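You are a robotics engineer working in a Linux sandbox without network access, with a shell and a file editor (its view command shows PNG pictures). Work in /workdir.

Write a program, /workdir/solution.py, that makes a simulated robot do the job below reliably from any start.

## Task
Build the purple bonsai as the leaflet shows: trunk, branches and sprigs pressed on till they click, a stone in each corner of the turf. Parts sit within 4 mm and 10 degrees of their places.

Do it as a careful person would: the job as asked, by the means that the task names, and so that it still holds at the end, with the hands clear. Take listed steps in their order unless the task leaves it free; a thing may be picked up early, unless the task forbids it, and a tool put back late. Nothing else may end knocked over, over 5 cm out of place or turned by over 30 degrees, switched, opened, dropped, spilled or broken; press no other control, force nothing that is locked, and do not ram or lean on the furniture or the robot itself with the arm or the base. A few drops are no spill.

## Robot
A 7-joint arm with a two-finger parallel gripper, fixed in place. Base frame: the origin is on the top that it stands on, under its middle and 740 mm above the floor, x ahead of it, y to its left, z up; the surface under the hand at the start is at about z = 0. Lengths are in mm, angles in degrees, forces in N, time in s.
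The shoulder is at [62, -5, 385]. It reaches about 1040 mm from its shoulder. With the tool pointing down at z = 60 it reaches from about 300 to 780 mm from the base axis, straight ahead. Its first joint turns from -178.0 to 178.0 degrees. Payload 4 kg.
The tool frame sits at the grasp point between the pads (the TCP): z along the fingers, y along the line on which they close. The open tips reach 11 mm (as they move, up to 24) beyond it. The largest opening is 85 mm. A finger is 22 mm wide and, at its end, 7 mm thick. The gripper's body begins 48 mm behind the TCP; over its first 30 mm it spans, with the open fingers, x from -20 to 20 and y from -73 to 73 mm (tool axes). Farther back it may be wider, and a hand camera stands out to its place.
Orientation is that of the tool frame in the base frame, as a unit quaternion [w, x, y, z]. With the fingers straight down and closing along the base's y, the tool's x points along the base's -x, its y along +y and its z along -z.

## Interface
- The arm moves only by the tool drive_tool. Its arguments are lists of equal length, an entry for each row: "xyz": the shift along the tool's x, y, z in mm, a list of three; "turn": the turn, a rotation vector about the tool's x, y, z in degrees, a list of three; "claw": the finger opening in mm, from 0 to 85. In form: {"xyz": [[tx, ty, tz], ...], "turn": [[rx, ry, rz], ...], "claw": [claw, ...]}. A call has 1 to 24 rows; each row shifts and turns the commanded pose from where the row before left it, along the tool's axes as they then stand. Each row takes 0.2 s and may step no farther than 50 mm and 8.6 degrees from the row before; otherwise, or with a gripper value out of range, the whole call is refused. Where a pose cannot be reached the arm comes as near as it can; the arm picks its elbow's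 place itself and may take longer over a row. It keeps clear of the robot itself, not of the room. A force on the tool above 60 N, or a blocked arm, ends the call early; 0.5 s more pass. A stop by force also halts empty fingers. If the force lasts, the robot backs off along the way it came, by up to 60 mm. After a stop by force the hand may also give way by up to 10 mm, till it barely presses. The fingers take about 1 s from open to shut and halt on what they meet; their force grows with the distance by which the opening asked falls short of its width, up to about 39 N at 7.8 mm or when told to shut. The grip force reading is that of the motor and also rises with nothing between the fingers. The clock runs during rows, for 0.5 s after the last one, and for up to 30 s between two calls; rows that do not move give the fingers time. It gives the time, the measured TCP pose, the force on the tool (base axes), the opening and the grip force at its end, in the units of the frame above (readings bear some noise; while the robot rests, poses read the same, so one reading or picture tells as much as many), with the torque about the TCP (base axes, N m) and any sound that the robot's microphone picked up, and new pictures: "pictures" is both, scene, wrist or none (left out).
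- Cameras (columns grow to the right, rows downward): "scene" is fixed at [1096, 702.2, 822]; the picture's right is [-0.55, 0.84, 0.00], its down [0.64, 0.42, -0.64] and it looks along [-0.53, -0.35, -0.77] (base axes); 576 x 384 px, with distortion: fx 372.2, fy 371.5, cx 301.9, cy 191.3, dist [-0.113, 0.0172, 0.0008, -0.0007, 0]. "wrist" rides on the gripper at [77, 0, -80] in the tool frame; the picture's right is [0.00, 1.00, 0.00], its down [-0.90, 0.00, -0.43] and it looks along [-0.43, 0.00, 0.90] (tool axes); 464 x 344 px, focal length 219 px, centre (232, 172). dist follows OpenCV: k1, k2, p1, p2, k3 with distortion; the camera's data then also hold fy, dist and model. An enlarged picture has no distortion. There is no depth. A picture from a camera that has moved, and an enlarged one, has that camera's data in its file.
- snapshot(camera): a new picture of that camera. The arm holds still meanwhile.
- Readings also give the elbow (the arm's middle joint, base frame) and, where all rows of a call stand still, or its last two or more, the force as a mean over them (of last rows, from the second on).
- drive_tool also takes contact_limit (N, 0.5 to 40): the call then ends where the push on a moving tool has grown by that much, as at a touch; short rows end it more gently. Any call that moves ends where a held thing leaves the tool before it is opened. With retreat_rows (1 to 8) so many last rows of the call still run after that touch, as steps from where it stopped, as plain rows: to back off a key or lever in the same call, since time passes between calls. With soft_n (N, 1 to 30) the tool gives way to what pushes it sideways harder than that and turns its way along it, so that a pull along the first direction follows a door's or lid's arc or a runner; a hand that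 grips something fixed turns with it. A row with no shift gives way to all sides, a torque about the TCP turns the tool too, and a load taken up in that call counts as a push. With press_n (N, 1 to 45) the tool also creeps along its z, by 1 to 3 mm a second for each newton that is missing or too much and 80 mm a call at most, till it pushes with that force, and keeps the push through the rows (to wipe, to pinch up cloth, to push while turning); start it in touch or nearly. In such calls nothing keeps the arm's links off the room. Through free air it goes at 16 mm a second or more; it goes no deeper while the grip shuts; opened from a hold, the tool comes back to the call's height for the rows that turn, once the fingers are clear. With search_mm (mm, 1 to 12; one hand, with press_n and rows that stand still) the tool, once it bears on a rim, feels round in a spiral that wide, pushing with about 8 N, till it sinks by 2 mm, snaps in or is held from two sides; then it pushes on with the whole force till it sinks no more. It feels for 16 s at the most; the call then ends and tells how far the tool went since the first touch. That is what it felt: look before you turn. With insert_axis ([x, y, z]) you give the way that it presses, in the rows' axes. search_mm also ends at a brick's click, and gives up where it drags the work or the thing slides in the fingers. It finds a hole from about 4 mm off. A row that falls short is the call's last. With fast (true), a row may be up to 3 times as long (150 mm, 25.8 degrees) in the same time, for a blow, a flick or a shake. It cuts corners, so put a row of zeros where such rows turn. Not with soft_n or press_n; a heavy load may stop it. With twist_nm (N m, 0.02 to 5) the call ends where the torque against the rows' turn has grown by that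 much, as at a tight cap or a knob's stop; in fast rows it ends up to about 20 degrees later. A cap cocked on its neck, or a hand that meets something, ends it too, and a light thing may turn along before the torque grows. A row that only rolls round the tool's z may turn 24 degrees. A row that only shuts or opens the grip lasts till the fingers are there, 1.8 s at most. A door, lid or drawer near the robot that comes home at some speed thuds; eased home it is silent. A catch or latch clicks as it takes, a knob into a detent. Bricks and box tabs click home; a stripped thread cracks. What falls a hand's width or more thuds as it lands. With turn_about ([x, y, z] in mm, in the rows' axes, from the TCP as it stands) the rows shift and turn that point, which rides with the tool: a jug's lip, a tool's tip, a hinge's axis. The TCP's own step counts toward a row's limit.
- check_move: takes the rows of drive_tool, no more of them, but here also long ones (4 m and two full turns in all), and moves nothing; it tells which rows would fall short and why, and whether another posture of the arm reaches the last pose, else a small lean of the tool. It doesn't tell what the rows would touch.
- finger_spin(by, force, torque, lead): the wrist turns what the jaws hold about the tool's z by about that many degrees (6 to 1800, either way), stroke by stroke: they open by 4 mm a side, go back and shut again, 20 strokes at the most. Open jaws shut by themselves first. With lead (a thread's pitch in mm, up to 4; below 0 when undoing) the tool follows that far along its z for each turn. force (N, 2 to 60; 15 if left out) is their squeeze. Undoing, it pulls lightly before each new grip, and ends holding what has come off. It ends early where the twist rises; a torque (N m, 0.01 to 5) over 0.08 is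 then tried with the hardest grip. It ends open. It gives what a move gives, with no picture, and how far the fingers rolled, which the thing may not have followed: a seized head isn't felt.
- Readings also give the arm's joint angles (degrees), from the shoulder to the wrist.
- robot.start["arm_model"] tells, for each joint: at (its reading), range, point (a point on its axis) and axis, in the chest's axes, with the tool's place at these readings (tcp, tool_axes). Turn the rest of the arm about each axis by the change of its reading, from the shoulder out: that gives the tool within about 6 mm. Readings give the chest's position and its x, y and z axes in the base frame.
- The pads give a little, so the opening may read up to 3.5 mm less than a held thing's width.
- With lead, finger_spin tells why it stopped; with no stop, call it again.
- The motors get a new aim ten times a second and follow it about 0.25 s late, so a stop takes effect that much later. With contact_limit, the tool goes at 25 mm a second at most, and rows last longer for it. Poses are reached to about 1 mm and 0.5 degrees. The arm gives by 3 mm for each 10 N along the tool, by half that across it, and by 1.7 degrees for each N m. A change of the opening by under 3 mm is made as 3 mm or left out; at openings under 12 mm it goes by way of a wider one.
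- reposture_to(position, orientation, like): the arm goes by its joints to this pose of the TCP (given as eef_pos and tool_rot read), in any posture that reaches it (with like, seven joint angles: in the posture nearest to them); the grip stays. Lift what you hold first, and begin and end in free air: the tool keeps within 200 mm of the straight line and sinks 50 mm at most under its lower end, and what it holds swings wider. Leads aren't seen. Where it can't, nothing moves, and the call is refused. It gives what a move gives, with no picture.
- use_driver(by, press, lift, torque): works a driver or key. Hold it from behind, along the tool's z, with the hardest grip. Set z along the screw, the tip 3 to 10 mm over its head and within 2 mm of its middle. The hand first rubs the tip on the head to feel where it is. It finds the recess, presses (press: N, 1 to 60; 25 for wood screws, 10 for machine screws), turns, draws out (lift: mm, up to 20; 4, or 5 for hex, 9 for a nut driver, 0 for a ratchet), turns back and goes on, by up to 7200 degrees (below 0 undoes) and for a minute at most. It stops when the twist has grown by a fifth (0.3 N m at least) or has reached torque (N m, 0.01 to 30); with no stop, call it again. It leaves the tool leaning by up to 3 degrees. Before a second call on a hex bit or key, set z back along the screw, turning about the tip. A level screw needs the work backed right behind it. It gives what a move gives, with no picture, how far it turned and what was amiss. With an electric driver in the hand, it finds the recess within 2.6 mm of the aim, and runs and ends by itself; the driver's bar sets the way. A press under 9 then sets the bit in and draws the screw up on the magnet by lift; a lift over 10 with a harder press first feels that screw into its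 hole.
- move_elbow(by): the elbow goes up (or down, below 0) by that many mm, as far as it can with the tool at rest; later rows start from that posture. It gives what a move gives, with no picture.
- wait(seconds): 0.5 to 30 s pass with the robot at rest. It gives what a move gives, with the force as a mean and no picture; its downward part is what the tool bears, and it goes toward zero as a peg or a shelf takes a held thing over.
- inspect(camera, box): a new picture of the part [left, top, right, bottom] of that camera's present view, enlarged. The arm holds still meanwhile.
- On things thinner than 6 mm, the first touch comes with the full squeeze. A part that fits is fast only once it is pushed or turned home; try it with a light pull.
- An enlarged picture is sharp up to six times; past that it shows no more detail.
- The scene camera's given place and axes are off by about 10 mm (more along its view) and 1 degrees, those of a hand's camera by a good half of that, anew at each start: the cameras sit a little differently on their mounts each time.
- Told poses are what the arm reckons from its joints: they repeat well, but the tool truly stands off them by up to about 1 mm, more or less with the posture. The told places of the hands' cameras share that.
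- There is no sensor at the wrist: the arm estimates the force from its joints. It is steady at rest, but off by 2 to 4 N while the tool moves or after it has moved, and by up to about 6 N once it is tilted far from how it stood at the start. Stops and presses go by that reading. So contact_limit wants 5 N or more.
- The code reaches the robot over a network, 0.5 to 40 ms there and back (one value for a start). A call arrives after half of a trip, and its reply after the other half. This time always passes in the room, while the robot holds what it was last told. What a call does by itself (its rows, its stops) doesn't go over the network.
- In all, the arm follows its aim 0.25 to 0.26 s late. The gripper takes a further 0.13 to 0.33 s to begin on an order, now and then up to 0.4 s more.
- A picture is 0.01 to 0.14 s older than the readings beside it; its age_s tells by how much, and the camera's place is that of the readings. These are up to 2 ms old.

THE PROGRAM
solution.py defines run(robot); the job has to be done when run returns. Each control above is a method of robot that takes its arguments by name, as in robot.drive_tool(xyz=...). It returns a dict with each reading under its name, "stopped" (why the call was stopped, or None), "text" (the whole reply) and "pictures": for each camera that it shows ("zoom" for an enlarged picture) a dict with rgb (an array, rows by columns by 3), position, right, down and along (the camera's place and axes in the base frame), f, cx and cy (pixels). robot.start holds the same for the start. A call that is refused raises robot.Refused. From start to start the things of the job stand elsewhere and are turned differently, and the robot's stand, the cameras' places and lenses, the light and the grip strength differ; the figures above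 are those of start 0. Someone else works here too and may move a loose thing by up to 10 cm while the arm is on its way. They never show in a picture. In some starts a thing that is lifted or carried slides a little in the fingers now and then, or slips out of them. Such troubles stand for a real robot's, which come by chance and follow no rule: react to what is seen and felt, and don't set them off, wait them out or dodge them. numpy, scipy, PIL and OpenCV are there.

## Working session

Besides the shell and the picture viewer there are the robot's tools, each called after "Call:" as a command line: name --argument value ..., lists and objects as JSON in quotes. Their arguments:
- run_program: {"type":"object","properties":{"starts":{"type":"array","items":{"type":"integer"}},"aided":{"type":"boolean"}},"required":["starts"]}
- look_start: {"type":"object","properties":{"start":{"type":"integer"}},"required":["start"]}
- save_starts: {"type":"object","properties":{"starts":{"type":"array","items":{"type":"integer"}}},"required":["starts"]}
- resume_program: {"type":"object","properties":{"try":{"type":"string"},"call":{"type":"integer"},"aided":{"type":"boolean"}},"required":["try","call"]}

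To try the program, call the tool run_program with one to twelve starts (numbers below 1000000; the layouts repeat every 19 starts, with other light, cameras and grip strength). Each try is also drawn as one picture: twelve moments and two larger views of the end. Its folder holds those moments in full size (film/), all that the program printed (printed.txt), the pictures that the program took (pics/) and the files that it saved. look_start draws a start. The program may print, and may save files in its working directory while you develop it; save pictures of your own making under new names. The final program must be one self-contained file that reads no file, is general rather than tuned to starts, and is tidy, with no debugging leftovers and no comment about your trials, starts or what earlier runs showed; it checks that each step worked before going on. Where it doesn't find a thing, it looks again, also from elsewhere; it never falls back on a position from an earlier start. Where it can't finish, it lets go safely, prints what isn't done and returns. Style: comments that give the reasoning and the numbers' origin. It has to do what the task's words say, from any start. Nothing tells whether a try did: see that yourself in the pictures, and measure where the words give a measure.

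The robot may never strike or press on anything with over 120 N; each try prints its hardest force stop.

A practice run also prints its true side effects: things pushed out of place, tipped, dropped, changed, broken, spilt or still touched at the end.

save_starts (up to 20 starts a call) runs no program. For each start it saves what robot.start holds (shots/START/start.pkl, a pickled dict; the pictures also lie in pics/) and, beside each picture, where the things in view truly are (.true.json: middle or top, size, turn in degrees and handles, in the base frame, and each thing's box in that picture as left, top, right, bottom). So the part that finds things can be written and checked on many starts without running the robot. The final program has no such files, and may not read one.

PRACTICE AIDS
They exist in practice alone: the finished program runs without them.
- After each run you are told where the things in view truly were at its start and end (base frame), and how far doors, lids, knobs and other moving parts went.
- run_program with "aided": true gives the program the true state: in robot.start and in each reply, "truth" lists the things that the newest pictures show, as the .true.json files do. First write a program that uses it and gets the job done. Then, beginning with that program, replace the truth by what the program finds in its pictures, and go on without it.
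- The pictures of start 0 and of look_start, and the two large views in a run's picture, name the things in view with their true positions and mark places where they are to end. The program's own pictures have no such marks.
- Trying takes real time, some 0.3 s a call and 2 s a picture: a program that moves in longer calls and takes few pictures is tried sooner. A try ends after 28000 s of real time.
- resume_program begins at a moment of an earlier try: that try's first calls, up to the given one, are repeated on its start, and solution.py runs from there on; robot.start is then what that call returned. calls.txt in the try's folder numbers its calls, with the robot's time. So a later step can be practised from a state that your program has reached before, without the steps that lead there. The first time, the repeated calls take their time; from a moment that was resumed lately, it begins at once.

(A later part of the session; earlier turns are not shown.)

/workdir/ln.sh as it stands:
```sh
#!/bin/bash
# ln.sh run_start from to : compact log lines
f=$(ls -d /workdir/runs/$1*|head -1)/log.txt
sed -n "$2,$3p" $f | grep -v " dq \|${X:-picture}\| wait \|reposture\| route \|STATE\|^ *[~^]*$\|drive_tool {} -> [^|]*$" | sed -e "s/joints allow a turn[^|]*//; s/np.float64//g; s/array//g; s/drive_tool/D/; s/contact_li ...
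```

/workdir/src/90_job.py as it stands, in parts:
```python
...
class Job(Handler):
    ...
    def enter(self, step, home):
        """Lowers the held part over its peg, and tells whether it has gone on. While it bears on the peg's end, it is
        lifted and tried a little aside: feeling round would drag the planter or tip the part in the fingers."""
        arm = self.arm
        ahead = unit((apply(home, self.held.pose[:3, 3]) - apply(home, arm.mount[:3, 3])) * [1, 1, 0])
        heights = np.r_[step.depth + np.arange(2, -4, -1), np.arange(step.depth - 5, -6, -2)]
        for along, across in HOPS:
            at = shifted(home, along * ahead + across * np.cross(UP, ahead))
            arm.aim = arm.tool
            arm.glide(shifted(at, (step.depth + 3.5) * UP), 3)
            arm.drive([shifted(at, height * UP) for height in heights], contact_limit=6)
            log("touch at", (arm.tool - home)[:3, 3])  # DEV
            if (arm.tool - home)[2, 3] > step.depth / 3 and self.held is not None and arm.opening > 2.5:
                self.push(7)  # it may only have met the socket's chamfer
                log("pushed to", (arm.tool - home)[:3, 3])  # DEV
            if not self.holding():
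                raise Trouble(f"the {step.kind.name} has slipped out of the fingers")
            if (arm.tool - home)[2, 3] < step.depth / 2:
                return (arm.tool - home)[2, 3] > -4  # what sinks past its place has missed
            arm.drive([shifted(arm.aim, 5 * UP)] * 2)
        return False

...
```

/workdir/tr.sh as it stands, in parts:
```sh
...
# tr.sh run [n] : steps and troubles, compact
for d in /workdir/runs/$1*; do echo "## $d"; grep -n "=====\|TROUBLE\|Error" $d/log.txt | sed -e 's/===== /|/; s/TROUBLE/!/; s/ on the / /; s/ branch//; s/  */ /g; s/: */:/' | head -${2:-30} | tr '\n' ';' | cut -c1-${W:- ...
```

```bash
cd /workdir && cat src/72_find_parts.py
```

```text
def pallor_step(view, inner, outer, full):
    """How much paler the outer points look than the inner ones, from -1 to 1."""
    seen = (view.probe("open", inner) > 0.99) & (view.probe("open", outer) > 0.99)
    return np.clip((view.probe("pallor", outer) - view.probe("pallor", inner)) / full, -1, 1) * seen


def find_board(kind, views, places):
    """A board is told from the table by its slightly warmer colour. Its stripes mimic edges, so the steel pegs decide."""
    a, b = kind.core[-1, :2]
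    ticks = np.linspace(-0.9, 0.9, 10)
    edge = np.vstack([block((-a, a), b * ticks, [BOARD_TOP]), block(a * ticks, (-b, b), [BOARD_TOP])])
    outward = np.where(np.abs(edge) >= [a, b, 99], np.sign(edge), 0)
    pegs = np.array(kind.pins)

    def steps(T, inner, outer, full):
        inner, outer = apply(T, inner), apply(T, outer)
        return np.array([pallor_step(view, inner, outer, full) * (np.abs(view.probe("pallor", outer) - 0.62) < 0.3)
                         * (view.probe("pallor", inner) > 0.3) * (view.probe("lilac", inner) < 0) for view in views])

    def rate(T, widths, peg_weight):
        score = np.mean([steps(T, edge - w * outward, edge + w * outward, 0.06).mean((0, 2)) for w in widths], 0)
        if peg_weight:
            spots = np.minimum(*(np.abs(steps(T, pegs, pegs + side * EY, 0.12)) for side in (-14, 14)))
            score += peg_weight * spots.mean((0, 2))
        return score

    poses = level_poses(places, 10)
    poses = climb(poses[poses[:, 1, 0] >= 0], lambda T: rate(T, (8, 18, 35), 0), np.array([10, 10, 0, 0, 0, 4]), seeds=40, rounds=4, tries=30)[0]
    turns = axis_turns(UP, np.add.outer((0, 180), np.arange(-6, 7, 2)).ravel())
    near = pose(block(np.arange(-40, 41, 4), np.arange(-8, 9, 4), [0])[:, None], turns).reshape(-1, 4, 4)
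    poses = np.vstack([T @ near for T in distinct(poses, 3, 25, 7)])
    poses, scores = climb(poses, lambda T: rate(T, (3, 8), 1), np.array([3, 3, 0, 0, 0, 1]), seeds=20, rounds=5, tries=30)
    log(kind.name, poses[0, :2, 3], "score %.2f" % scores[0])  # DEV
    return Part(kind, poses[0]) if scores[0] > 0.2 else None


def pick_peaks(points, votes, views, radius, need):
    """The points that most views vote for (views x points). Each one that is taken explains the votes along its rays."""
    peaks = []
    while True:
        total = np.where((votes > 0.4).sum(0) >= need, votes.sum(0), -np.inf)
        if not len(total) or total.max() < 0.6 * need:
            return peaks
        peak = points[total.argmax()]
        peaks.append(peak)
        for row, view in zip(votes, views):
            behind = norm(np.cross(points - peak, unit(peak - view.pose[:3, 3]))) < radius
            row[behind] = np.minimum(row[behind], 0)
        votes[:, norm(points - peak) < 1.2 * radius] = -1


def facing(view, points, radius, count):
    """Round each point, a ring that faces the camera."""
    axes = frame_zy(points - view.pose[:3, 3], view.pose[:3, 1])
    return points[:, None] + ring([0, 0, 0], radius, count) @ np.swapaxes(axes, 1, 2)


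def open_mean(view, values, points):
    """The mean over those points that are not hidden; it fades if most of them are."""
    return values.sum(-1) / np.maximum(view.probe("open", points).sum(-1), 0.55 * points.shape[-2])


def crown_votes(view, points):
    inner, outer = np.concatenate([facing(view, points, 8, 4), facing(view, points, 18, 12)], 1), facing(view, points, 29, 12)
    return open_mean(view, view.probe("lilac", inner), inner) - 0.5 * np.maximum(view.probe("purple", outer), 0).mean(-1)


STEM_PROBES = np.vstack([ring([0, 0, z], 3, 4) for z in (3, 8, 13)])


def find_sprigs(views, places):
    """Crowns first (lying, propped up or standing), then the way each stem points."""
    points = (places[:, None] + np.outer((21, 32, 43), UP)).reshape(-1, 3)
    points = points[sum(view.probe("lilac", points) > 0 for view in views) >= min(2, len(views))]
    votes = np.array([crown_votes(view, points) for view in views]).reshape(len(views), -1)
    return [pose_sprig(views, crown, np.unique(places[norm((places - crown)[:, :2]) < 25, 2]))
            for crown in pick_peaks(points, votes, views, 27, min(2, len(views)))]


def pose_sprig(views, crown, levels):
    """Its crown is a drum, so it nearly always lies flat on one of these levels, or stands on either end."""

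    def rate(T):
        stem = apply(T, STEM_PROBES)
        score = -0.3 * np.maximum(2 + levels[0] - stem[..., 2].min(-1), 0) - 0.3 * np.maximum(16 + levels[0] - apply(T, CROWN)[:, 2], 0)
        for view in views:
            beyond = view.probe("stem", apply(T, ring([0, 0, -7], 3, 4))).mean(-1)
            in_sight = norm(np.cross(T[:, :3, 2], unit(crown - view.pose[:3, 3]))) > 0.7
            in_sight |= T[:, :3, 2] @ (crown - view.pose[:3, 3]) > 0
            shown = (view.probe("lilac", stem) + view.probe("stem", stem)).mean(-1) - 0.3 * beyond
            score += 2 * crown_votes(view, apply(T, CROWN)) + np.where(in_sight, shown, np.minimum(shown + 1, 1))
        return score / len(views)

    def best(stems, heights, play, handicap=0.0):
        """The probes only come near: a clear outline of the stem counts as well."""
        axes = frame_zy(stems, unit([0.31, 0.83, 0.47]))
        poses = np.vstack([pose(np.r_[crown[:2], z] - axes @ CROWN, axes) for z in heights])
        poses, scores = climb(poses, rate, np.array(play), CROWN, seeds=6, tries=40)
        sprig = Part(SPRIG, poses[0], np.maximum(0.6 * np.array(play), 0.3))
        fit([sprig], nearest, (4, 3, 2, 1.2, 0.8))
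        return scores[0] + sprig.match * min(sprig.seen / 20, 1) - handicap, sprig

    nearest = sorted((view for view in views if view.probe("open", crown[None])[0] > 0.5),
                     key=lambda view: norm(view.pose[:3, 3] - crown) / view.focal[0])[:4]
    azimuths = np.arange(0, 360, 10)
    ways = [best(heading(azimuths), levels + 21, [3, 3, 0, 0, 0, 10]), best([UP], levels + 43, [3, 3, 0, 0, 0, 0]),
            best([-UP], levels + 17, [3, 3, 0, 0, 0, 0]),
            best(np.vstack([heading(azimuths, e) for e in (-35, 0, 35)]), [crown[2]], [3, 3, 4, 10, 10, 10], 0.45)]
    DEV["sprig"] = [w[0] for w in ways]  # DEV
    return max(ways, key=lambda way: way[0])[1]


def stone_votes(view, points):
    inner, outer = facing(view, points, 6.5, 10), facing(view, points, 23, 10)
    return np.minimum(-open_mean(view, pallor_step(view, inner, outer, 0.1), outer), open_mean(view, view.probe("white", inner), inner))


def find_stones(views, places):
    points = places + 10 * UP
    points = points[sum(view.probe("white", points) > 0 for view in views) >= min(2, len(views))]
    votes = np.array([stone_votes(view, points) for view in views]).reshape(len(views), -1)
    return [pose_stone(views, middle - 10 * UP) for middle in pick_peaks(points, votes, views, 20, min(2, len(views)))]


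def pose_stone(views, foot):
    """The votes follow the lit side and may be 8 mm off. The steepest views show the cleanest outline."""
    views = [view for view in views if view.probe("open", foot[None] + 10 * UP)[0] > 0.5]
    views = sorted(views, key=lambda view: -unit(view.pose[:3, 3] - foot)[2])[:3]
    rough = Part(STONE, pose(foot), (8, 8, 0.1, 0.1, 0.1, 40))
    fit([rough], views, (12, 10, 8, 6, 5))
    stones = [Part(STONE, rough.pose @ T, (3, 3, 0.1, 0.3, 0.3, 25)) for T in level_poses([0, 0, 0], 45)]
    for stone in stones:
        fit([stone], views, (5, 4, 3, 2, 1.2, 0.8))
    return max(stones, key=lambda stone: stone.match)


@lru_cache(None)
def probes_of(kind):
    """Rows of colour, points, weight, and the leeway in mm that a collar's far side calls for."""
    black = np.vstack([limb[::2, :3] for limb in kind.shape.limbs] + [[0, 0, 16], [0, 0, 22]])
    return [("black", black, 2.0, 0), ("green", np.array(kind.pins) + 6 * UP, 0.35 * len(kind.pins), 2),
            *((colour, np.array([middle], float), 0.5, 12) for colour, middle in kind.collars.items())]


def black_score(kind, poses, views, leeway):
    """A collar that is not seen may just be hidden by the part itself, so that counts little against a pose."""
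    score = 0
    for colour, points, weight, more in probes_of(kind):
        points = apply(poses, points)
        for view in views:
            score += weight * np.maximum(view.probe(colour, points, leeway + more), -0.3 if colour in kind.collars else -1).mean(-1)
    return score / len(views)


def find_spots(views, colour, level, allowed):
    """Places where the views agree on a small patch of this colour; collars may show in one view only."""
    spots = [(view, view.blobs(colour)[0][:40]) for view in views]
    points = np.vstack([view.on_level(pixels, level + z) for view, pixels in spots for z in range(4, 110, 5)])
    points = points[allowed(points)]
    points = points[np.all([view.probe("black", points, 40) + view.probe("open", points) > -0.2 for view in views], 0)]
    votes = np.array([np.maximum(view.probe(colour, points, 8), -0.1) for view in views]).reshape(len(views), -1)
    return pick_peaks(points, votes, views, 12, min(2 if colour == "green" else 1, len(views)))[:14 if colour == "green" else 3]


ANY_TURN = Rotation.random(2000, random_state=0).as_matrix()


def black_candidates(kind, views, spots, level, allowed):
    """Hangs the part by its pins and collars on the spots of their colours, turned every way, and fits the best poses."""

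    def rate(T, leeway):
        lowest = (apply(T, kind.balls[::5, :3])[..., 2] - kind.balls[::5, 3]).min(-1) - level  # it lies there or on a board
        return black_score(kind, T, views, leeway) - 0.04 * np.maximum(np.abs(lowest - 7) - 7 - leeway / 2, 0)

    hooks = [("green", pin + 6 * UP) for pin in kind.pins] + list(kind.collars.items())
    poses = [pose(place - ANY_TURN @ hook, ANY_TURN) for colour, hook in hooks for place in spots[colour]]
    if not poses:
        return []
    poses = np.vstack(poses)
    lowest = apply(poses, np.array([[0, 0, 10], *kind.pins]))[..., 2].min(-1) - level
    poses = poses[(lowest > -8) & (lowest < 50) & allowed(apply(poses, kind.middle))]
    if not len(poses):
        return []
    poses = climb(poses, lambda T: rate(T, 20), np.array([4, 4, 4, 8, 8, 8]), kind.middle, seeds=100, rounds=4, tries=25)[0]
    poses = climb(poses, lambda T: rate(T, 5), np.array([3, 3, 3, 4, 4, 4]), kind.middle, seeds=40, rounds=6, tries=30)[0]
    parts = [Part(kind, T) for T in distinct(poses, 4, 15, 15)]
    for part in parts:
        fit([part], views, (5, 4, 3, 2, 1.2, 0.8))
        part.rank = part.match + 0.3 * rate(part.pose[None], 5)[0]
    log(kind.name, [(round(p.rank, 2), round(p.match, 2), p.middle.round()) for p in parts])  # DEV
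    return [part for part in parts if part.match > 0.33]


def find_black_parts(kinds, views, level, allowed):
    """The branches are much alike, so each place goes to the kind that fits it best."""
    spots = {colour: find_spots(views, colour, level, allowed) for colour in {"green"}.union(*(kind.collars for kind in kinds))}
    found = []
    for part in sorted((part for kind in kinds for part in black_candidates(kind, views, spots, level, allowed)), key=lambda p: -p.rank):
        if all(other.kind is not part.kind and not overlap(part, other) for other in found):
            found.append(part)
    return found


def overlap(a, b):
    return (cKDTree(a.balls[:, :3]).query(b.balls[:, :3])[0] < 7).mean() > 0.15


def hold_play(kind):
    """How far from where it was pinched a part is mostly found. A crown rolls, a stone's flat sides keep it level."""
    return np.array({SPRIG: [2, 0.8, 2, 3, 5, 3], STONE: [1, 0.8, 1, 1.5, 2, 5]}.get(kind, [1.2, 0.8, 1.2, 3, 5, 3]), float)


def presence(part, views):
    """From -1 to 1, how well the views show a part where it is thought to be."""
    if part.kind is STONE:
        twin = Part(STONE, part.pose, (1, 1, 0.5, 1, 1, 3))
        fit([twin], views)
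        return 2 * twin.match - 0.6
    if part.kind is SPRIG:
        return np.mean([crown_votes(view, apply(part.pose, CROWN)[None])[0] for view in views])
    points = apply(part.pose, probes_of(part.kind)[0][1])
    return np.mean([open_mean(view, view.probe("black", points, 6), points) for view in views])


def swung_poses(held, view, pinch):
    """Pinched by a twig or a collar, a black part may swing round by 40 degrees. These poses suit its colours best."""
    six = np.random.default_rng(0).normal(size=(3000, 6)) * [2, 1, 2, 15, 25, 15]
    pivot, turns = apply(inv(held.pose), pinch), rot(six[:, 3:]) @ held.pose[:3, :3]

    def rate(T):
        return black_score(held.kind, view.tool @ T, [view], 4) - 0.03 * norm((apply(T, pivot) - pinch) * [1, 3, 1])

    poses = climb(pose(pinch + six[:, :3] - turns @ pivot, turns), rate, np.array([2, 1, 2, 4, 4, 4]), pivot, seeds=60, rounds=5, tries=30)[0]
    return distinct(poses, 8, 6, 10)


def find_in_hand(held, view, opening):
    """The pads centre a part, but it may roll between them, turn or slide. If it is not found near where it is
    thought to be, fits start from farther and farther off."""
    kind, play, pinch = held.kind, hold_play(held.kind), np.array([0, 0, tip_depth(opening) - 9])
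    if kind is SPRIG:
        held.shape = sprig_shape(min(opening / 40, 1))
        held.pose = pose(held.pose[:3, 3], frame_zy(held.pose[:3, 2], EY))
        pinch = apply(held.pose, CROWN)
    if kind is STONE and opening < 29:  # it has turned its narrow side to the pads
        across = held.pose[:3, 1] * np.sign(held.pose[1, 1])
        held.pose = nudged(held.pose, np.r_[0, -held.middle[1], 0, np.degrees(np.cross(across, EY))], held.middle)
    random, trials = np.random.default_rng(0), []
    for count, scatter in ((1, 0), (8, 1), (20, 2)):
        starts = [nudged(held.pose, six, pinch) for six in scatter * random.normal(size=(count, 6)) * play * [1.5, 0.4, 1.5, 1.7, 1.7, 1.7]]
        if scatter == 1 and kind in BLACK_KINDS:
            starts += swung_poses(held, view, pinch)
        for start in starts:
            trial = Body(held.shape, start, max(1, scatter) * play, True, apply(inv(start), pinch))
            fit([trial], [view], (6, 5, 4, 3, 2, 1.2, 0.8, 0.6))
            moved = np.r_[apply(trial.pose @ inv(held.pose), pinch) - pinch, rotvec(trial.pose[:3, :3] @ held.pose[:3, :3].T)] / play
            trials.append((trial.match * min(trial.seen / 14, 1) - 0.015 * norm(moved), trial))
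        score, best = max(trials, key=lambda trial: trial[0])
        if score > (0.7 if kind is SPRIG else 0.5):
            break
    log("   in hand tries", len(trials), "score %.2f" % score)  # DEV
    if score > 0.25:
        held.pose, held.pivot = best.pose, best.pivot
    held.match, held.seen = best.match, best.seen
    return score > 0.25
```

```bash
cd /workdir && cat src/20_vision.py
```

```text
# ---------------------------------------------------------------- pictures and model fitting

# The hand camera's nominal place and axes (right, down, along) in the tool frame, from the robot's description.
NOMINAL_MOUNT = pose([77, 0, -80], frame_zy([-0.4305, 0, 0.9026], [-0.9026, 0, -0.4305]))
MOUNT_PLAY = np.array([6, 6, 12, 0.7, 0.7, 0.7])  # its mounting error, from the same source
ARM_PLAY = np.array([0.3, 0.3, 0.3, 0.05, 0.05, 0.05])  # how far a told tool pose is off, from posture to posture
SCENE_DOUBT = np.array([15, 15, 15, 1, 1, 1])  # the scene camera's mounting error
SCENE_PLAY = np.array([1, 1, 1, 0.1, 0.1, 0.1])  # what is left of it after calibrating

# For each colour, the mix of red, green and blue that drops across its outline against wood, turf or black.
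COLOUR_MIX = {
    "black": (-0.7, -0.3, 0), "white": (0, 0.2, 0.8), "grey": (0.5, 0, 0.5), "green": (-1.0, 1.3, -0.3),
    "red": (0.8, -1.0, 0.2), "yellow": (0.4, 0.6, -1.2), "blue": (-0.7, 0, 0.7),
    "stone": (0, 0, 0), "lilac": (0, 0, 0),  # told by their hue instead, as their shaded sides are darker than the table
    "hidden": (0, 0, 0),  # hides what is behind it, but its own outline is not trusted
}
COLOURS = list(COLOUR_MIX)


def colour_masks(rgb):
    """How far each pixel is inside each colour class. Ratios of channels stand changes of light: the wood has
    red : green : blue of about 1 : 0.83 : 0.61, its shadows are browner, and white has 1 : 0.97 : 0.9."""
    r, g, b = cv2.split(cv2.GaussianBlur(rgb, (0, 0), 0.6) + 5)
    bright = max(np.percentile(r[::4, ::4], 85), 150)
    warm = (b / r)[::4, ::4][(r > 0.6 * bright)[::4, ::4]]
    warm = warm[(warm > 0.45) & (warm < 0.76)]
    pale = 1.25 * np.clip(np.median(warm) if warm.size > 300 else 0.62, 0.57, 0.68)  # between wood and white, in this light
    # A stem has 1.45 : 1 : 1.3 in the light, but 1.35 to 1.8 : 1 : 0.97 in its crown's shade; leaves are deeper purple.
    lilac = np.maximum((np.minimum(r, b) / g - 1.1) / 0.07, np.minimum.reduce([(b / g - 0.86) / 0.06, (r / g - 1.24) / 0.06, (2.1 - r / b) / 0.2]))
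    return dict(
        white=np.minimum.reduce([(b / r - pale) / 0.04, (r / g - 0.87) / 0.04, (g / bright - 0.55) / 0.08]),
        black=np.minimum((0.55 - r / bright) / 0.08, (0.3 * r + 4 - np.abs(r - b)) / 5),
        wood=np.minimum.reduce([(pale - b / r) / 0.04, (1 - g / r) / 0.03, (g / r - 0.6) / 0.05, (r / bright - 0.4) / 0.08]),
        lilac=lilac,
        purple=(np.minimum(r, b) / g - 1.55) / 0.15,
        stem=np.minimum(lilac, (1.6 - (r + b) / 2 / g) / 0.07),
        pallor=b / r * np.clip(r / bright / 0.6, 0, 1),  # not a class: stones are paler than the table, boards less pale
        green=(g / np.maximum(r, b) - 1.07) / 0.07,
        red=np.minimum((r / np.maximum(g, b) - 1.85) / 0.2, (r - 60) / 15),
        yellow=np.minimum.reduce([(g / b - 2.1) / 0.25, (g / r - 0.68) / 0.04, (r - 70) / 15]),
        blue=np.minimum((b / r - 1.5) / 0.2, (g / r - 1.1) / 0.1))


class View:
    """A picture with its camera, the tool's pose at the time, and the body of the robot, which hides things in it.
    The scene camera has no mount on the hand."""

    def __init__(self, picture, screen, tool, mount=None):
        self.rgb = picture["rgb"].astype(np.float32)
        self.size = np.array(self.rgb.shape[1::-1])
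        self.focal = np.array([picture["f"], picture.get("fy", picture["f"])])
        self.centre = np.array([picture["cx"], picture["cy"]]) - 0.5  # told from the corner of the first pixel
        self.dist = np.array(picture.get("dist", [0] * 5), float)
        self.tool, self.screens, self.fixed = tool, [screen], mount is None
        self.pose = told_camera(picture) if self.fixed else tool @ mount
        self.play = SCENE_PLAY if self.fixed else ARM_PLAY
        self.masks = {}

    def behind(self, screens):
        """The same view with more things in it that only hide others."""
        view = copy(self)
        view.screens, view.masks = self.screens + screens, {}
        return view

    def mask(self, colour):
        """A picture that is 1 where the colour is, -1 where it is not, and 0 where the view is hidden."""
        if not self.masks:
            free = (paint(self, [])[0] < 0).astype(np.float32)
            self.masks = {name: np.clip(value, -1, 1) * free for name, value in colour_masks(self.rgb).items()}
            self.masks["open"] = free
        return self.masks[colour]

    def probe(self, colour, points, leeway=0):
        """The colour's mask at these points; 0 outside the picture. With leeway, it falls off over so many mm."""
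        pixels, depth = self.project(points)
        if not leeway:
            return sample(self.mask(colour), pixels, 0) * (depth > 5)
        if (colour, "distance") not in self.masks:
            self.masks[colour, "distance"] = cv2.distanceTransform((self.mask(colour) <= 0).astype(np.uint8), cv2.DIST_L2, 3)
        miss = sample(self.masks[colour, "distance"], pixels) * depth / self.focal[0]
        return np.maximum(1 - 2 * miss / leeway, -1) * self.probe("open", points)

    def blobs(self, colour, least=3):
        """Middles and areas of the patches of a colour, the largest first."""
        _, _, stats, middles = cv2.connectedComponentsWithStats((self.mask(colour) > 0).astype(np.uint8))
        order = 1 + np.argsort(-stats[1:, cv2.CC_STAT_AREA])
        order = order[stats[order, cv2.CC_STAT_AREA] >= least]
        return middles[order], stats[order, cv2.CC_STAT_AREA]

    def project(self, points):
        """Pixels and depths of points."""
        local = (points - self.pose[:3, 3]) @ self.pose[:3, :3]
        depth = local[..., 2]
        flat = local[..., :2] / np.maximum(depth, 1.0)[..., None]
        if self.dist.any():
            r2 = np.minimum(np.sum(flat ** 2, -1, keepdims=True), 2.0)
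            flat = flat * (1 + self.dist[0] * r2 + self.dist[1] * r2 ** 2)
        return flat * self.focal + self.centre, depth

    def rays(self, pixels):
        bent = (np.asarray(pixels, float) - self.centre) / self.focal
        flat = bent
        for _ in range(8 if self.dist.any() else 0):
            r2 = np.sum(flat ** 2, -1, keepdims=True)
            flat = bent / (1 + self.dist[0] * r2 + self.dist[1] * r2 ** 2)
        return unit(np.concatenate([flat, np.ones_like(flat[..., :1])], -1) @ self.pose[:3, :3].T)

    def on_level(self, pixels, z):
        """Where the rays of these pixels meet the level z."""
        rays = self.rays(pixels)
        return self.pose[:3, 3] + rays * ((z - self.pose[2, 3]) / np.minimum(rays[..., 2], -0.02))[..., None]

    def shows(self, points, border=2):
        pixels, depth = self.project(points)
        return (depth > 5) & np.all((pixels >= border) & (pixels <= self.size - 1 - border), -1)


def told_camera(picture):
    axes = np.stack([picture["right"], picture["down"], picture["along"]], 1)
    return pose(picture["position"], Rotation.from_matrix(axes).as_matrix())


def sample(image, pixels, outside=None):
    """The image's values at pixel positions of any shape, interpolated."""
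    flat = np.ascontiguousarray(np.clip(pixels, -1e4, 1e4), np.float32).reshape(-1, 2)
    width = 1024  # remap wants a two-dimensional map of moderate size
    grid = np.zeros((len(flat) // width + 1, width, 2), np.float32)
    grid.reshape(-1, 2)[:len(flat)] = flat
    mode = dict(borderMode=cv2.BORDER_REPLICATE) if outside is None else dict(borderValue=(outside,) * 4)
    values = cv2.remap(image, grid, None, cv2.INTER_LINEAR, **mode)
    return values.reshape((-1,) + image.shape[2:])[:len(flat)].reshape(pixels.shape[:-1] + image.shape[2:])


def ring(centre, radius, count=32):
    return np.asarray(centre, float) + radius * heading(np.arange(count) * 360.0 / count)


def drum(x, y, low, high, radius, top_radius=None, count=32):
    """The corners of an upright cylinder or cone."""
    return np.vstack([ring([x, y, low], radius, count), ring([x, y, high], top_radius or radius, count)])


def block(xs, ys, zs):
    return np.array([[x, y, z] for x in xs for y in ys for z in zs], float)


class Shape:
    """What a thing looks like: convex solids (colour, corners) and black limbs, chains of balls (x, y, z, radius)."""

    def __init__(self, solids, limbs=()):
        self.solids = [(COLOURS.index(colour), np.asarray(corners, float)) for colour, corners in solids]
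        self.limbs = [np.asarray(limb, float) for limb in limbs]

    def pieces(self, eye):
        """Convex pieces (colour, corners) that have the thing's outline as seen from this point of its frame."""
        out = list(self.solids)
        circle = ring([0, 0, 0], 1.0, 16)
        for limb in self.limbs:
            facing = frame_zy(limb[:, :3] - eye, unit([0.31, 0.83, 0.47]))
            discs = limb[:, None, :3] + limb[:, 3, None, None] * (circle @ np.swapaxes(facing, 1, 2))
            out += [(COLOURS.index("black"), discs[k:k + 2].reshape(-1, 3)) for k in range(len(limb) - 1)]
        return out


class Body:
    """A shape at a pose: in the base frame or, if held, in the tool frame. A fit may move it by about `play`
    (three shifts, three turns, one standard deviation, along its frame's parent axes); None keeps it still."""

    def __init__(self, shape, at, play=None, held=False, pivot=(0, 0, 0)):
        self.shape, self.pose, self.held, self.pivot = shape, at, held, np.array(pivot, float)
        self.play = None if play is None else np.array(play, float)
        self.focus = np.inf  # only the outline within this distance of the pivot counts
        self.match, self.seen, self.seen_in = 0.0, 0, []

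    def placed(self, view):
        return view.tool @ self.pose if self.held else self.pose


def screen_of(solids, at=np.eye(4), held=False):
    return Body(Shape([("hidden", corners) for corners in solids]), at, held=held)


def paint(view, bodies):
    """Paints the pieces of the bodies and the view's screens from far to near. Returns the picture of piece numbers (-1: none) and the pieces
    as (body number, piece number, colour, corners, pixels, outline's corner numbers)."""
    pieces = []
    for number, body in enumerate(bodies + view.screens):
        T = body.placed(view)
        for index, (colour, corners) in enumerate(body.shape.pieces(apply(inv(T), view.pose[:3, 3]))):
            colour = colour if number < len(bodies) else COLOURS.index("hidden")
            corners = apply(T, corners)
            pixels, depth = view.project(corners)
            if depth.min() > 5 and (pixels.max(0) > 0).all() and (pixels.min(0) < view.size).all():
                hull = cv2.convexHull(pixels.astype(np.float32), returnPoints=False)[:, 0]
                pieces.append((norm(corners - view.pose[:3, 3]).max(), (number, index, colour, corners, pixels, hull)))
    pieces = [piece for _, piece in sorted(pieces, key=lambda p: -p[0])]
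    label = np.full(view.size[::-1], -1, np.int32)
    for k, (_, _, _, _, pixels, hull) in enumerate(pieces):
        cv2.fillConvexPoly(label, np.round(np.clip(pixels[hull], -3e4, 3e4) * 16).astype(np.int32), k, shift=4)
    return label, pieces


def outline(view, bodies, spacing=4.0):
    """Points along the visible outlines, a few pixels apart, as a dict of arrays; None if there are none."""
    label, pieces = paint(view, bodies)
    rows = []
    for k, (number, index, colour, corners, pixels, hull) in enumerate(pieces):
        if COLOURS[colour] == "hidden" or len(hull) < 3:
            continue
        after = np.roll(hull, -1)
        side = pixels[after] - pixels[hull]
        length = norm(side)
        ends = np.cumsum(length)
        along = np.arange((k * 0.618 % 1) * spacing, ends[-1], spacing)
        edge = np.searchsorted(ends, along)
        share = 1 - (ends[edge] - along) / np.maximum(length[edge], 1e-9)
        rows.append(np.column_stack([
            corners[hull[edge]] + share[:, None] * (corners[after[edge]] - corners[hull[edge]]),
            unit(side[edge, ::-1] * [1, -1]), np.tile([number, index, colour], (len(edge), 1)),
            hull[edge], after[edge], share]))
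    if not rows:
        return None
    rows = np.vstack(rows)
    rows = rows[view.shows(rows[:, :3], 5)]
    pixels, normal, colour = view.project(rows[:, :3])[0], rows[:, 3:5], rows[:, 7]
    colour_of = np.array([p[2] for p in pieces] + [-1])

    def colour_at(offset):
        u, v = np.round(pixels + offset * normal).astype(int).T
        return colour_of[label[v, u]]

    # Only edges count that have the piece's colour on their inside and another one outside.
    outside, hidden = colour_at(1.6), COLOURS.index("hidden")
    keep = (colour_at(-1.2) == colour) & (outside != hidden) & (outside != colour) & (colour_at(3.5) != colour)
    if not keep.any():
        return None
    rows, mixes = rows[keep], np.array(list(COLOUR_MIX.values()))
    return dict(point=rows[:, :3], normal=rows[:, 3:5], body=rows[:, 5].astype(int), piece=rows[:, 6].astype(int),
                stone=rows[:, 7] == COLOURS.index("stone"), lilac=rows[:, 7] == COLOURS.index("lilac"),
                mix=mixes[rows[:, 7].astype(int)] - mixes[outside[keep]], corners=rows[:, 8:10].astype(int), share=rows[:, 10])


def measure_outline(view, bodies, reach):
    """The outline's points, each with how far outside it (pixels, within reach mm) the picture has its edge,
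    how clear that edge is (0 to 1) and how that distance changes as the point moves (pixels per mm)."""
    o = outline(view, bodies)
    if o is None:
        return None
    pixels, depth = view.project(o["point"])
    o["scale"] = view.focal[0] / depth
    step = np.maximum(reach * o["scale"] / 10, 0.4)
    ticks = np.arange(-12, 13)
    line = sample(view.rgb, pixels[:, None] + (step[:, None] * ticks)[..., None] * o["normal"][:, None])

    def fall(profile):
        return np.pad(profile[:, :-4] + profile[:, 1:-3] - profile[:, 3:-1] - profile[:, 4:], ((0, 0), (2, 2)), "edge") / 2

    drop = fall(np.einsum("nkc,nc->nk", line, o["mix"]))
    r, g, b = (line[o["stone"]] + 5).transpose(2, 0, 1)
    drop[o["stone"]] = 250 * fall(b / np.maximum(r, g)) + 0.3 * np.abs(fall(g))
    r, g, b = (line[o["lilac"]] + 8).transpose(2, 0, 1)
    hue = 200 * fall((r + b) / 2 / g)
    drop[o["lilac"]] = hue + np.clip(0.4 * np.abs(fall(g)), 0, 3 * np.maximum(hue, 0))
    best = np.clip(np.argmax(drop * np.exp(-0.5 * (ticks / 9) ** 2), 1), 3, 21)
    left, middle, right = (drop[np.arange(len(best)), best + k] for k in (-1, 0, 1))
    fine = np.clip(0.5 * (right - left) / np.maximum(2 * middle - left - right, 1e-3), -1, 1)
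    o["offset"] = (ticks[best] + fine) * step
    o["clear"] = np.clip((middle / np.minimum(step / 0.7, 1) - 8) / 30, 0, 1)  # grain makes drops of up to 8 levels
    slope = np.sum(o["normal"] * (pixels - view.centre) / view.focal, 1)
    o["pull"] = o["scale"][:, None] * (np.column_stack([o["normal"], -slope]) @ view.pose[:3, :3].T)
    return o


def twist_rows(o, rows, about, axes=np.eye(3)):
    """How the offsets of these rows change with a shift (mm) and a turn (degrees) about a point, along given axes."""
    pull = o["pull"][rows]
    return np.hstack([pull @ axes, np.radians(np.cross(o["point"][rows] - about, pull)) @ axes])


def fit(bodies, views, reaches=(3, 2, 1.2, 0.8, 0.6), mount=None):
    """Moves the bodies till their outlines lie on the pictures' edges, searching less far in each round.
    Each view's camera may give a little. With a mount, that is fitted too and returned."""
    count = len(bodies)
    first_view = 6 * count + 6
    # Blur fattens a view's outlines by some 0.4 pixels, and a grip makes a sprig's stem look up to 0.6 mm leaner.
    play = np.concatenate([np.full(6, 1e-4) if b.play is None else b.play for b in bodies]
                          + [MOUNT_PLAY if mount is not None else np.full(6, 1e-4)]
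                          + [np.r_[view.play, 0.4, 0.6] for view in views])
    state = np.zeros(len(play))
    starts, tools = [b.pose for b in bodies], [v.tool for v in views]
    cameras = [v.pose for v in views]
    first_mount = mount
    for reach in list(reaches) + [None]:
        H, g = np.diag(play ** -2.0), -state / play ** 2
        good, seen = np.zeros((2, len(views), count))
        for k, view in enumerate(views):
            o = measure_outline(view, bodies, reach or reaches[-1])
            if o is None:
                continue
            J = np.zeros((len(o["offset"]), len(play)))
            column, counts = first_view + 8 * k, np.ones(len(J), bool)
            for number, body in enumerate(bodies):
                rows, pivot = o["body"] == number, apply(body.placed(view), body.pivot)
                counts[rows] = norm(o["point"][rows] - pivot) < body.focus
                J[rows, 6 * number:6 * number + 6] = twist_rows(o, rows, pivot, view.tool[:3, :3] if body.held else np.eye(3))
                if view.fixed or not body.held:
                    J[rows, column:column + 6] = -twist_rows(o, rows, (cameras[k] if view.fixed else tools[k])[:3, 3])
                J[rows, column + 7] = body.held * o["lilac"][rows] * o["scale"][rows]
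            if not view.fixed:
                J[:, 6 * count:first_view] = -twist_rows(o, slice(None), view.pose[:3, 3], view.tool[:3, :3])
            J[:, column + 6] = np.hypot(1, 0.6 * o["scale"])  # the models too are fat or lean, by some 0.2 mm
            error = o["offset"] - J[:, column + 6:column + 8] @ state[column + 6:column + 8]
            width = np.maximum(0.3 * (reach or reaches[-1]) * o["scale"], 0.5)
            weight = counts * o["clear"] / (1 + (error / width) ** 2) ** 2 / np.maximum(width, 1.0) ** 2
            H += J.T @ (J * weight[:, None])
            g += J.T @ (weight * error)
            np.add.at(good[k], o["body"], counts & (o["clear"] > 0.2) & (np.abs(error) < np.maximum(0.55 * o["scale"], 0.9)))
            np.add.at(seen[k], o["body"], counts)
        if reach is None:
            break
        state += np.linalg.solve(H, g)
        for number, body in enumerate(bodies):
            body.pose = nudged(starts[number], state[6 * number:6 * number + 6], apply(starts[number], body.pivot))
        if mount is not None:
            mount = nudged(first_mount, state[6 * count:first_view])
        for k, view in enumerate(views):
            give = state[first_view + 8 * k:]
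            if view.fixed:
                view.pose = nudged(cameras[k], give)
            else:
                view.tool = nudged(tools[k], give)
                view.pose = view.tool @ (inv(tools[k]) @ cameras[k] if mount is None else mount)
    for number, body in enumerate(bodies):
        body.seen, body.seen_in = int(seen[:, number].sum()), good[:, number].astype(int)
        body.match = good[:, number].sum() / max(body.seen, 1)
    DEV["H"] = H  # DEV
    for view, tool, camera in zip(views, tools, cameras):
        view.fitted = view.pose
        view.tool, view.pose = tool, camera if mount is None or view.fixed else tool @ mount
    return mount
```

```bash
cd /workdir && ./ln.sh 030_start2 2240 2540 | cut -c1-150 | grep -v "D {\|pushed to\|truth"| head -70; for s in 0 1 2 5; do echo == $s; grep "=====\|touch at\|TROUBLE\|snap" runs/030_start$s/log.txt | sed -e 's/^ *[0-9]* //; s/drive_tool.*press_n.: \([0-9]*\).*snap.*/SNAP\1/; s/.*snap.*/SNAP/; s/touch at//; s/=====/\n/; s/  */ /g' | tr '\n' ' ' | sed 's/  sprig/\nsprig/g' | cut -c1-330; echo; done
```

```text
1794 laid down at [1.4 0.4 0.7] [-35.7 375.6 21.5] [0.9 0.5 0. ] tilt 90
1796 ranks [60. 21.1 22.8 10.7]
1802 stock [('sprig', -13, 391, 21, 90)] 4
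1802 located match 1.00 29
1802 pick 47 seat 240 both 3 best 3.5
1807 grip 309 cost 3.5 width 42.0 z in part [ 0.4 -0.4 -0.9] at [-5.1 5.1 55.5] z [-0.7 -0.5 -0.5]
1808 sharpened 0.6 0.5 match 0.98 52
1817 in hand tries 1 score 0.99
1817 in hand [ 0.2 -1.4 0.4] [23.2 -0.7 38.7] match 1.00 30
1817 watch [ 0.3 0.1 -0. ] 0.3 match 0.60 623
1817 bring [1.7 4.4 inf inf] 18
1836 in hand tries 1 score 0.99
1836 in hand [-1.3 0.1 0.1] [-0.4 -1. 0.1] match 1.00 30
1838 line up: held [ 1.2 0. -2.3] [-0.2 1.8 -0. ] match 1.00 [59 13] target [ 0.1 -1.2 0.1] match 0.68 [ 0 34] pic 199
1842 touch at [ 0.5 0.1 16.3]
1851 touch at [ 0. -1.7 16.2]
1858 touch at [ 0.1 1.2 16.1]
1866 touch at [ 1.7 0.2 16.3]
1876 touch at [-0.9 -0.1 16.4]
1886 touch at [-0.8 -3.4 16.3]
1897 touch at [ 1.8 0.9 10.1]
1903 pressed 9 -0.2
1905 pressed 13 -0.2
1907 pressed 17 -0.2
1909 pressed 22 -0.3
1912 pressed 28 -0.3
1921 pin shows [(-0.21135285175843885), (1.0)]
1925 in hand tries 1 score 0.93
1925 in hand [-2.3 0.4 0.7] [-0.3 -2.5 0.1] match 0.94 31
1928 line up: held [-0.5 -0. 0.8] [-0.1 -1.6 0. ] match 0.98 [52 9] target [ 0.3 -0.6 0.1] match 0.68 [ 0 38] pic 204
1933 touch at [ 0.8 0.6 16.2]
1942 touch at [-0.2 -2.5 16.2]
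1951 touch at [-0.2 2.4 16.3]
1960 touch at [ 1.4 -0.2 16.2]
1970 touch at [-1.3 -0.6 16.1]
1983 touch at [ 0.1 -4.4 4.5]
1990 pressed 9 -0.1
1992 pressed 13 -0.1
1994 pressed 17 -0.1
1996 pressed 22 -0.2
1999 pressed 28 -0.2
2007 pin shows [(-1.0), (1.0)]
2012 in hand tries 1 score 1.00
2012 in hand [-0.3 -0. 0.2] [-0. -0.5 0.2] match 1.00 29
2014 line up: held [ 0.1 -0. 0.1] [ 0. 0. -0.1] match 0.98 [52 9] target [ 0.2 -0.9 0.1] match 0.62 [ 1 39] pic 209
2018 touch at [ 0.5 0.4 16. ]
2026 touch at [ 0. -1.9 16.1]
2035 touch at [ 0.2 1.9 16. ]
2043 touch at [ 1.2 0.2 16.2]
2052 touch at [-1.8 -0.3 16.1]
2064 touch at [ 0.3 -4.5 4.2]
2070 pressed 9 0.0
2073 pressed 13 0.0
2074 pressed 17 -0.1
2077 pressed 22 -0.1
2079 pressed 28 -0.1
2089 pin shows [(-0.6760477997480093), (1.0)]
2094 in hand tries 1 score 1.00
2094 in hand [-0.3 -0. 0.2] [-0. -0.5 -0. ] match 1.00 28
2094 TROUBLE the sprig 3 on the long branch does not go on
2096 bring [43.1 45.9 46.8 47. ] 102
== 0
  stone 1   stone 2   stone 3   stone 4 TROUBLE no way to carry the stone there   trunk  [ 0.4 -1.5 0.8] SNAP14   long branch  [ 0.9 -0.2 1.2] TROUBLE the long branch does not click TROUBLE the long branch does not click SNAP45   short branch  [0.1 0.3 9.8] SNAP22   forked branch  [-0.3 -0.2 10.4]  [ 0.3 -1.6 11.1]  [ 0.3 2.9 13
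sprig 1 on the forked branch  [0.7 0.3 1.3] SNAP9 
sprig 2 on the forked branch  [-0.1 -0.4 11.9]  [ 0.5 -1.6 12. ]  [-0.8 1.6 10.5]  [ 1.4 1.1 11. ]  [-1.1 -0. 10.5]  [ 1.9 -4. 11.6]  [-1.2 2. 8.7] SNAP  [ 0.1 -0. 0.3] 
sprig 3 on the forked branch  [ 0.1 -0.3 9.8]  [ 2.1 -0.8 10.4]  [-1.1 1. 12. ]  [ 1.3 1.7 11.5]  [ 0. -1.4 9.3]  [ 2.3 -2. 10.7]  [-3.8 3. 11.6]  [-1.3 -0.4 -0.6]  [ 0.2 -0. 11.5]  [ 1.6 -1. 11.2]  [-1.4 1.4 -0.5] TROUBLE the sprig 3 on the forked branch does not go on  [ 0.1 -0.2 1. ] SNAP17 
sprig 1 on the trunk  [-0.1 0.3 9.8]  [ 1.7 -0. 0.9] SNAP13 
sprig 1 on the long branch  [ 0.9 -0.7 10.6]  [ 1.1 -1.6 9.8]  [-0.8 2.8 13. ]  [ 1.4 0.5 11.1]  [-1.9 0. 12.9]  [ 2.2 -4. 12.3]  [-1.5 4.2 12.8] SNAP  [-0.3 0.1 1.3] 
sprig 2 on the long branch  [ 0.2 0.3 12.1]  [ 1.1 -1.4 3.2] SNAP17 
sprig 3 on the long branch  [ 0.1 -0.1 1.2] SNAP17 
sprig 1 on the short branch SNAP  [ 0.9 -0.7 0.3] 
sprig 2 on the short branch  [-0. 0.1 1.7] SNAP17 
sprig 3 on the short branch TROUBLE no way to carry the sprig there TROUBLE no way to carry the sprig there 

== 1
  stone 1   stone 2   stone 3   stone 4   trunk  [ 0.5 -0.3 14.5] SNAP14   long branch SNAP  [0.6 0.1 2.3]   short branch  [-0.7 -0.1 12. ]  [ 2.4 -0.3 13.8]  [-2. -0.8 2.5] SNAP17   forked branch TROUBLE the arm was stopped on its way (the held thing left the tool; the commanded pose is now the measured one)  [ 0.9 -0.7 12.5]  
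sprig 1 on the forked branch  [ 0.5 -0.3 9.1] SNAP17 
sprig 2 on the forked branch  [ 1. -1.8 11.5] SNAP  [ 1.7 -3. 1.1] 
sprig 3 on the forked branch  [-0. 0.2 11.4]  [ 1.1 -0.6 11.5]  [-1.5 2. 13.2]  [ 0.8 0.3 11.1]  [-0.5 -0.9 11.2]  [ 3.1 -2.9 13.8]  [-2.5 2.3 13.1]  [-0.9 -0.4 11.4]  [ 1.3 -1.5 13.6]  [-1.9 0.3 10.8]  [ 1.1 2.1 13.2]  [-0.9 -1. 11.3]  [ 2.8 -1.9 13.6]  [-2.9 2.9 13.1]  [ 0.3 -0.1 11. ]  [ 1.3 -0.5 10.8]  [-1.3 0.7 9.5] TROUBLE
sprig 1 on the trunk TROUBLE the sprig is not where it was SNAP  [ 0.7 -0.7 0.7] 
sprig 1 on the long branch  [ 0.9 -0.6 10.4]  [ 0.3 2.2 10.6]  [ 0. -2. 10.8]  [-1.5 0.2 10.6]  [ 1.7 -0.4 10.6]  [-0.2 4.1 8.9]  [-0.3 -4.3 -1.3]  [ 0.6 0.2 10.7]  [-0. 3.5 9.6]  [ 0.4 -1.6 10. ]  [-2. -0.3 10.1]  [ 2. 0.1 10.1]  [-0.6 4.9 8.5] SNAP9 
sprig 2 on the long branch  [ 0.3 0.4 13.1]  [ 1.5 -2.9 10.7]  [-1. 1.7 13.1]  [ 1.6 0.3 13. ]  [-1.7 -1.1 12.9] SNAP  [ 2. -3.6 0.9] 
sprig 3 on the long branch  [-0.2 0.8 10.3] SNAP14 
sprig 1 on the short branch SNAP  [ 0.4 -0.4 -0.1] 
sprig 2 on the short branch  [0. 0. 2.1] SNAP13 
sprig 3 on the short branch  [0.8 0.4 3.9] SNAP13 

== 2
  stone 1   stone 2   stone 3   stone 4   trunk  [ 0.8 -1. 1.9] SNAP20   long branch  [-0.3 0.1 10.3] TROUBLE the long branch does not click TROUBLE the long branch does not click SNAP   short branch  [0.4 0.2 0.3] SNAP14   forked branch  [0.4 0. 2.2] SNAP17 
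sprig 1 on the forked branch  [ 0.5 -0.2 9.1] SNAP14 
sprig 2 on the forked branch  [ 0.5 0.2 12.4]  [ 1.3 -2.8 10.7]  [-0.7 1.6 12. ]  [ 1.8 1.1 12. ]  [-2. -1.1 11.9]  [ 2.1 -3.4 1.5] SNAP13 
sprig 3 on the forked branch  [ 0.9 -0.1 10.1]  [ 1.8 -0.9 9.5] SNAP9 
sprig 1 on the trunk  [ 0.6 -0.9 1.4] SNAP9 
sprig 1 on the long branch  [-0.2 0.9 13.8]  [ 1.7 -2. 15.4]  [-0.6 1.4 4.8] SNAP13 
sprig 2 on the long branch  [-0.5 -0.1 10. ] SNAP14 
sprig 3 on the long branch  [ 0.1 0.3 16.5]  [ 0.4 -1.8 16.3]  [-0.2 1.2 16.5]  [ 1.2 -0.1 16.4]  [-0.7 0.1 16.4]  [-0.1 -4.4 4.3]  [ 0.4 -0.5 16.6]  [-0.1 -2. 16.5]  [ 0.3 2.8 16.4]  [ 2.5 -0.2 16.1]  [-1.3 -0.3 16.3]  [-0.8 -3.4 16.2]  [ 0.5 3.5 16.5]  [-0.2 1.1 16.3]  [ 0.2 -2. 16.6]  [ 0.1 1.1 16.3]  [ 2.3 0.4 16.4]  [-2.1 -

== 5
  stone 1   stone 2   stone 3   stone 4   trunk  [-0.1 -0.4 1.8] SNAP20   long branch  [-0. -0.6 10.8] SNAP17   short branch  [0.9 0.3 2.6] SNAP28   forked branch  [ 0.6 -0.5 1.9] SNAP13 
sprig 1 on the forked branch  [ 0.2 -0.2 9.5] SNAP9 
sprig 2 on the forked branch SNAP  [0.9 0.8 0.1] 
sprig 3 on the forked branch  [-0.2 -0.5 10. ] SNAP14 
sprig 1 on the trunk  [-0. 0. 2.9] SNAP13 
sprig 1 on the long branch  [-0.3 -0.4 9.2] SNAP13 
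sprig 2 on the long branch  [ 0.8 -0.6 10.4] SNAP13 
sprig 3 on the long branch SNAP  [ 0.4 0.6 -1.2] 
sprig 1 on the short branch  [ 0.2 -1. 1.9] SNAP9 
sprig 2 on the short branch SNAP  [0. 0. 0.6] 
sprig 3 on the short branch TROUBLE the fingers did not get round the sprig TROUBLE the sprig is not where it was SNAP  [-0.4 -0.1 0.4] 
```

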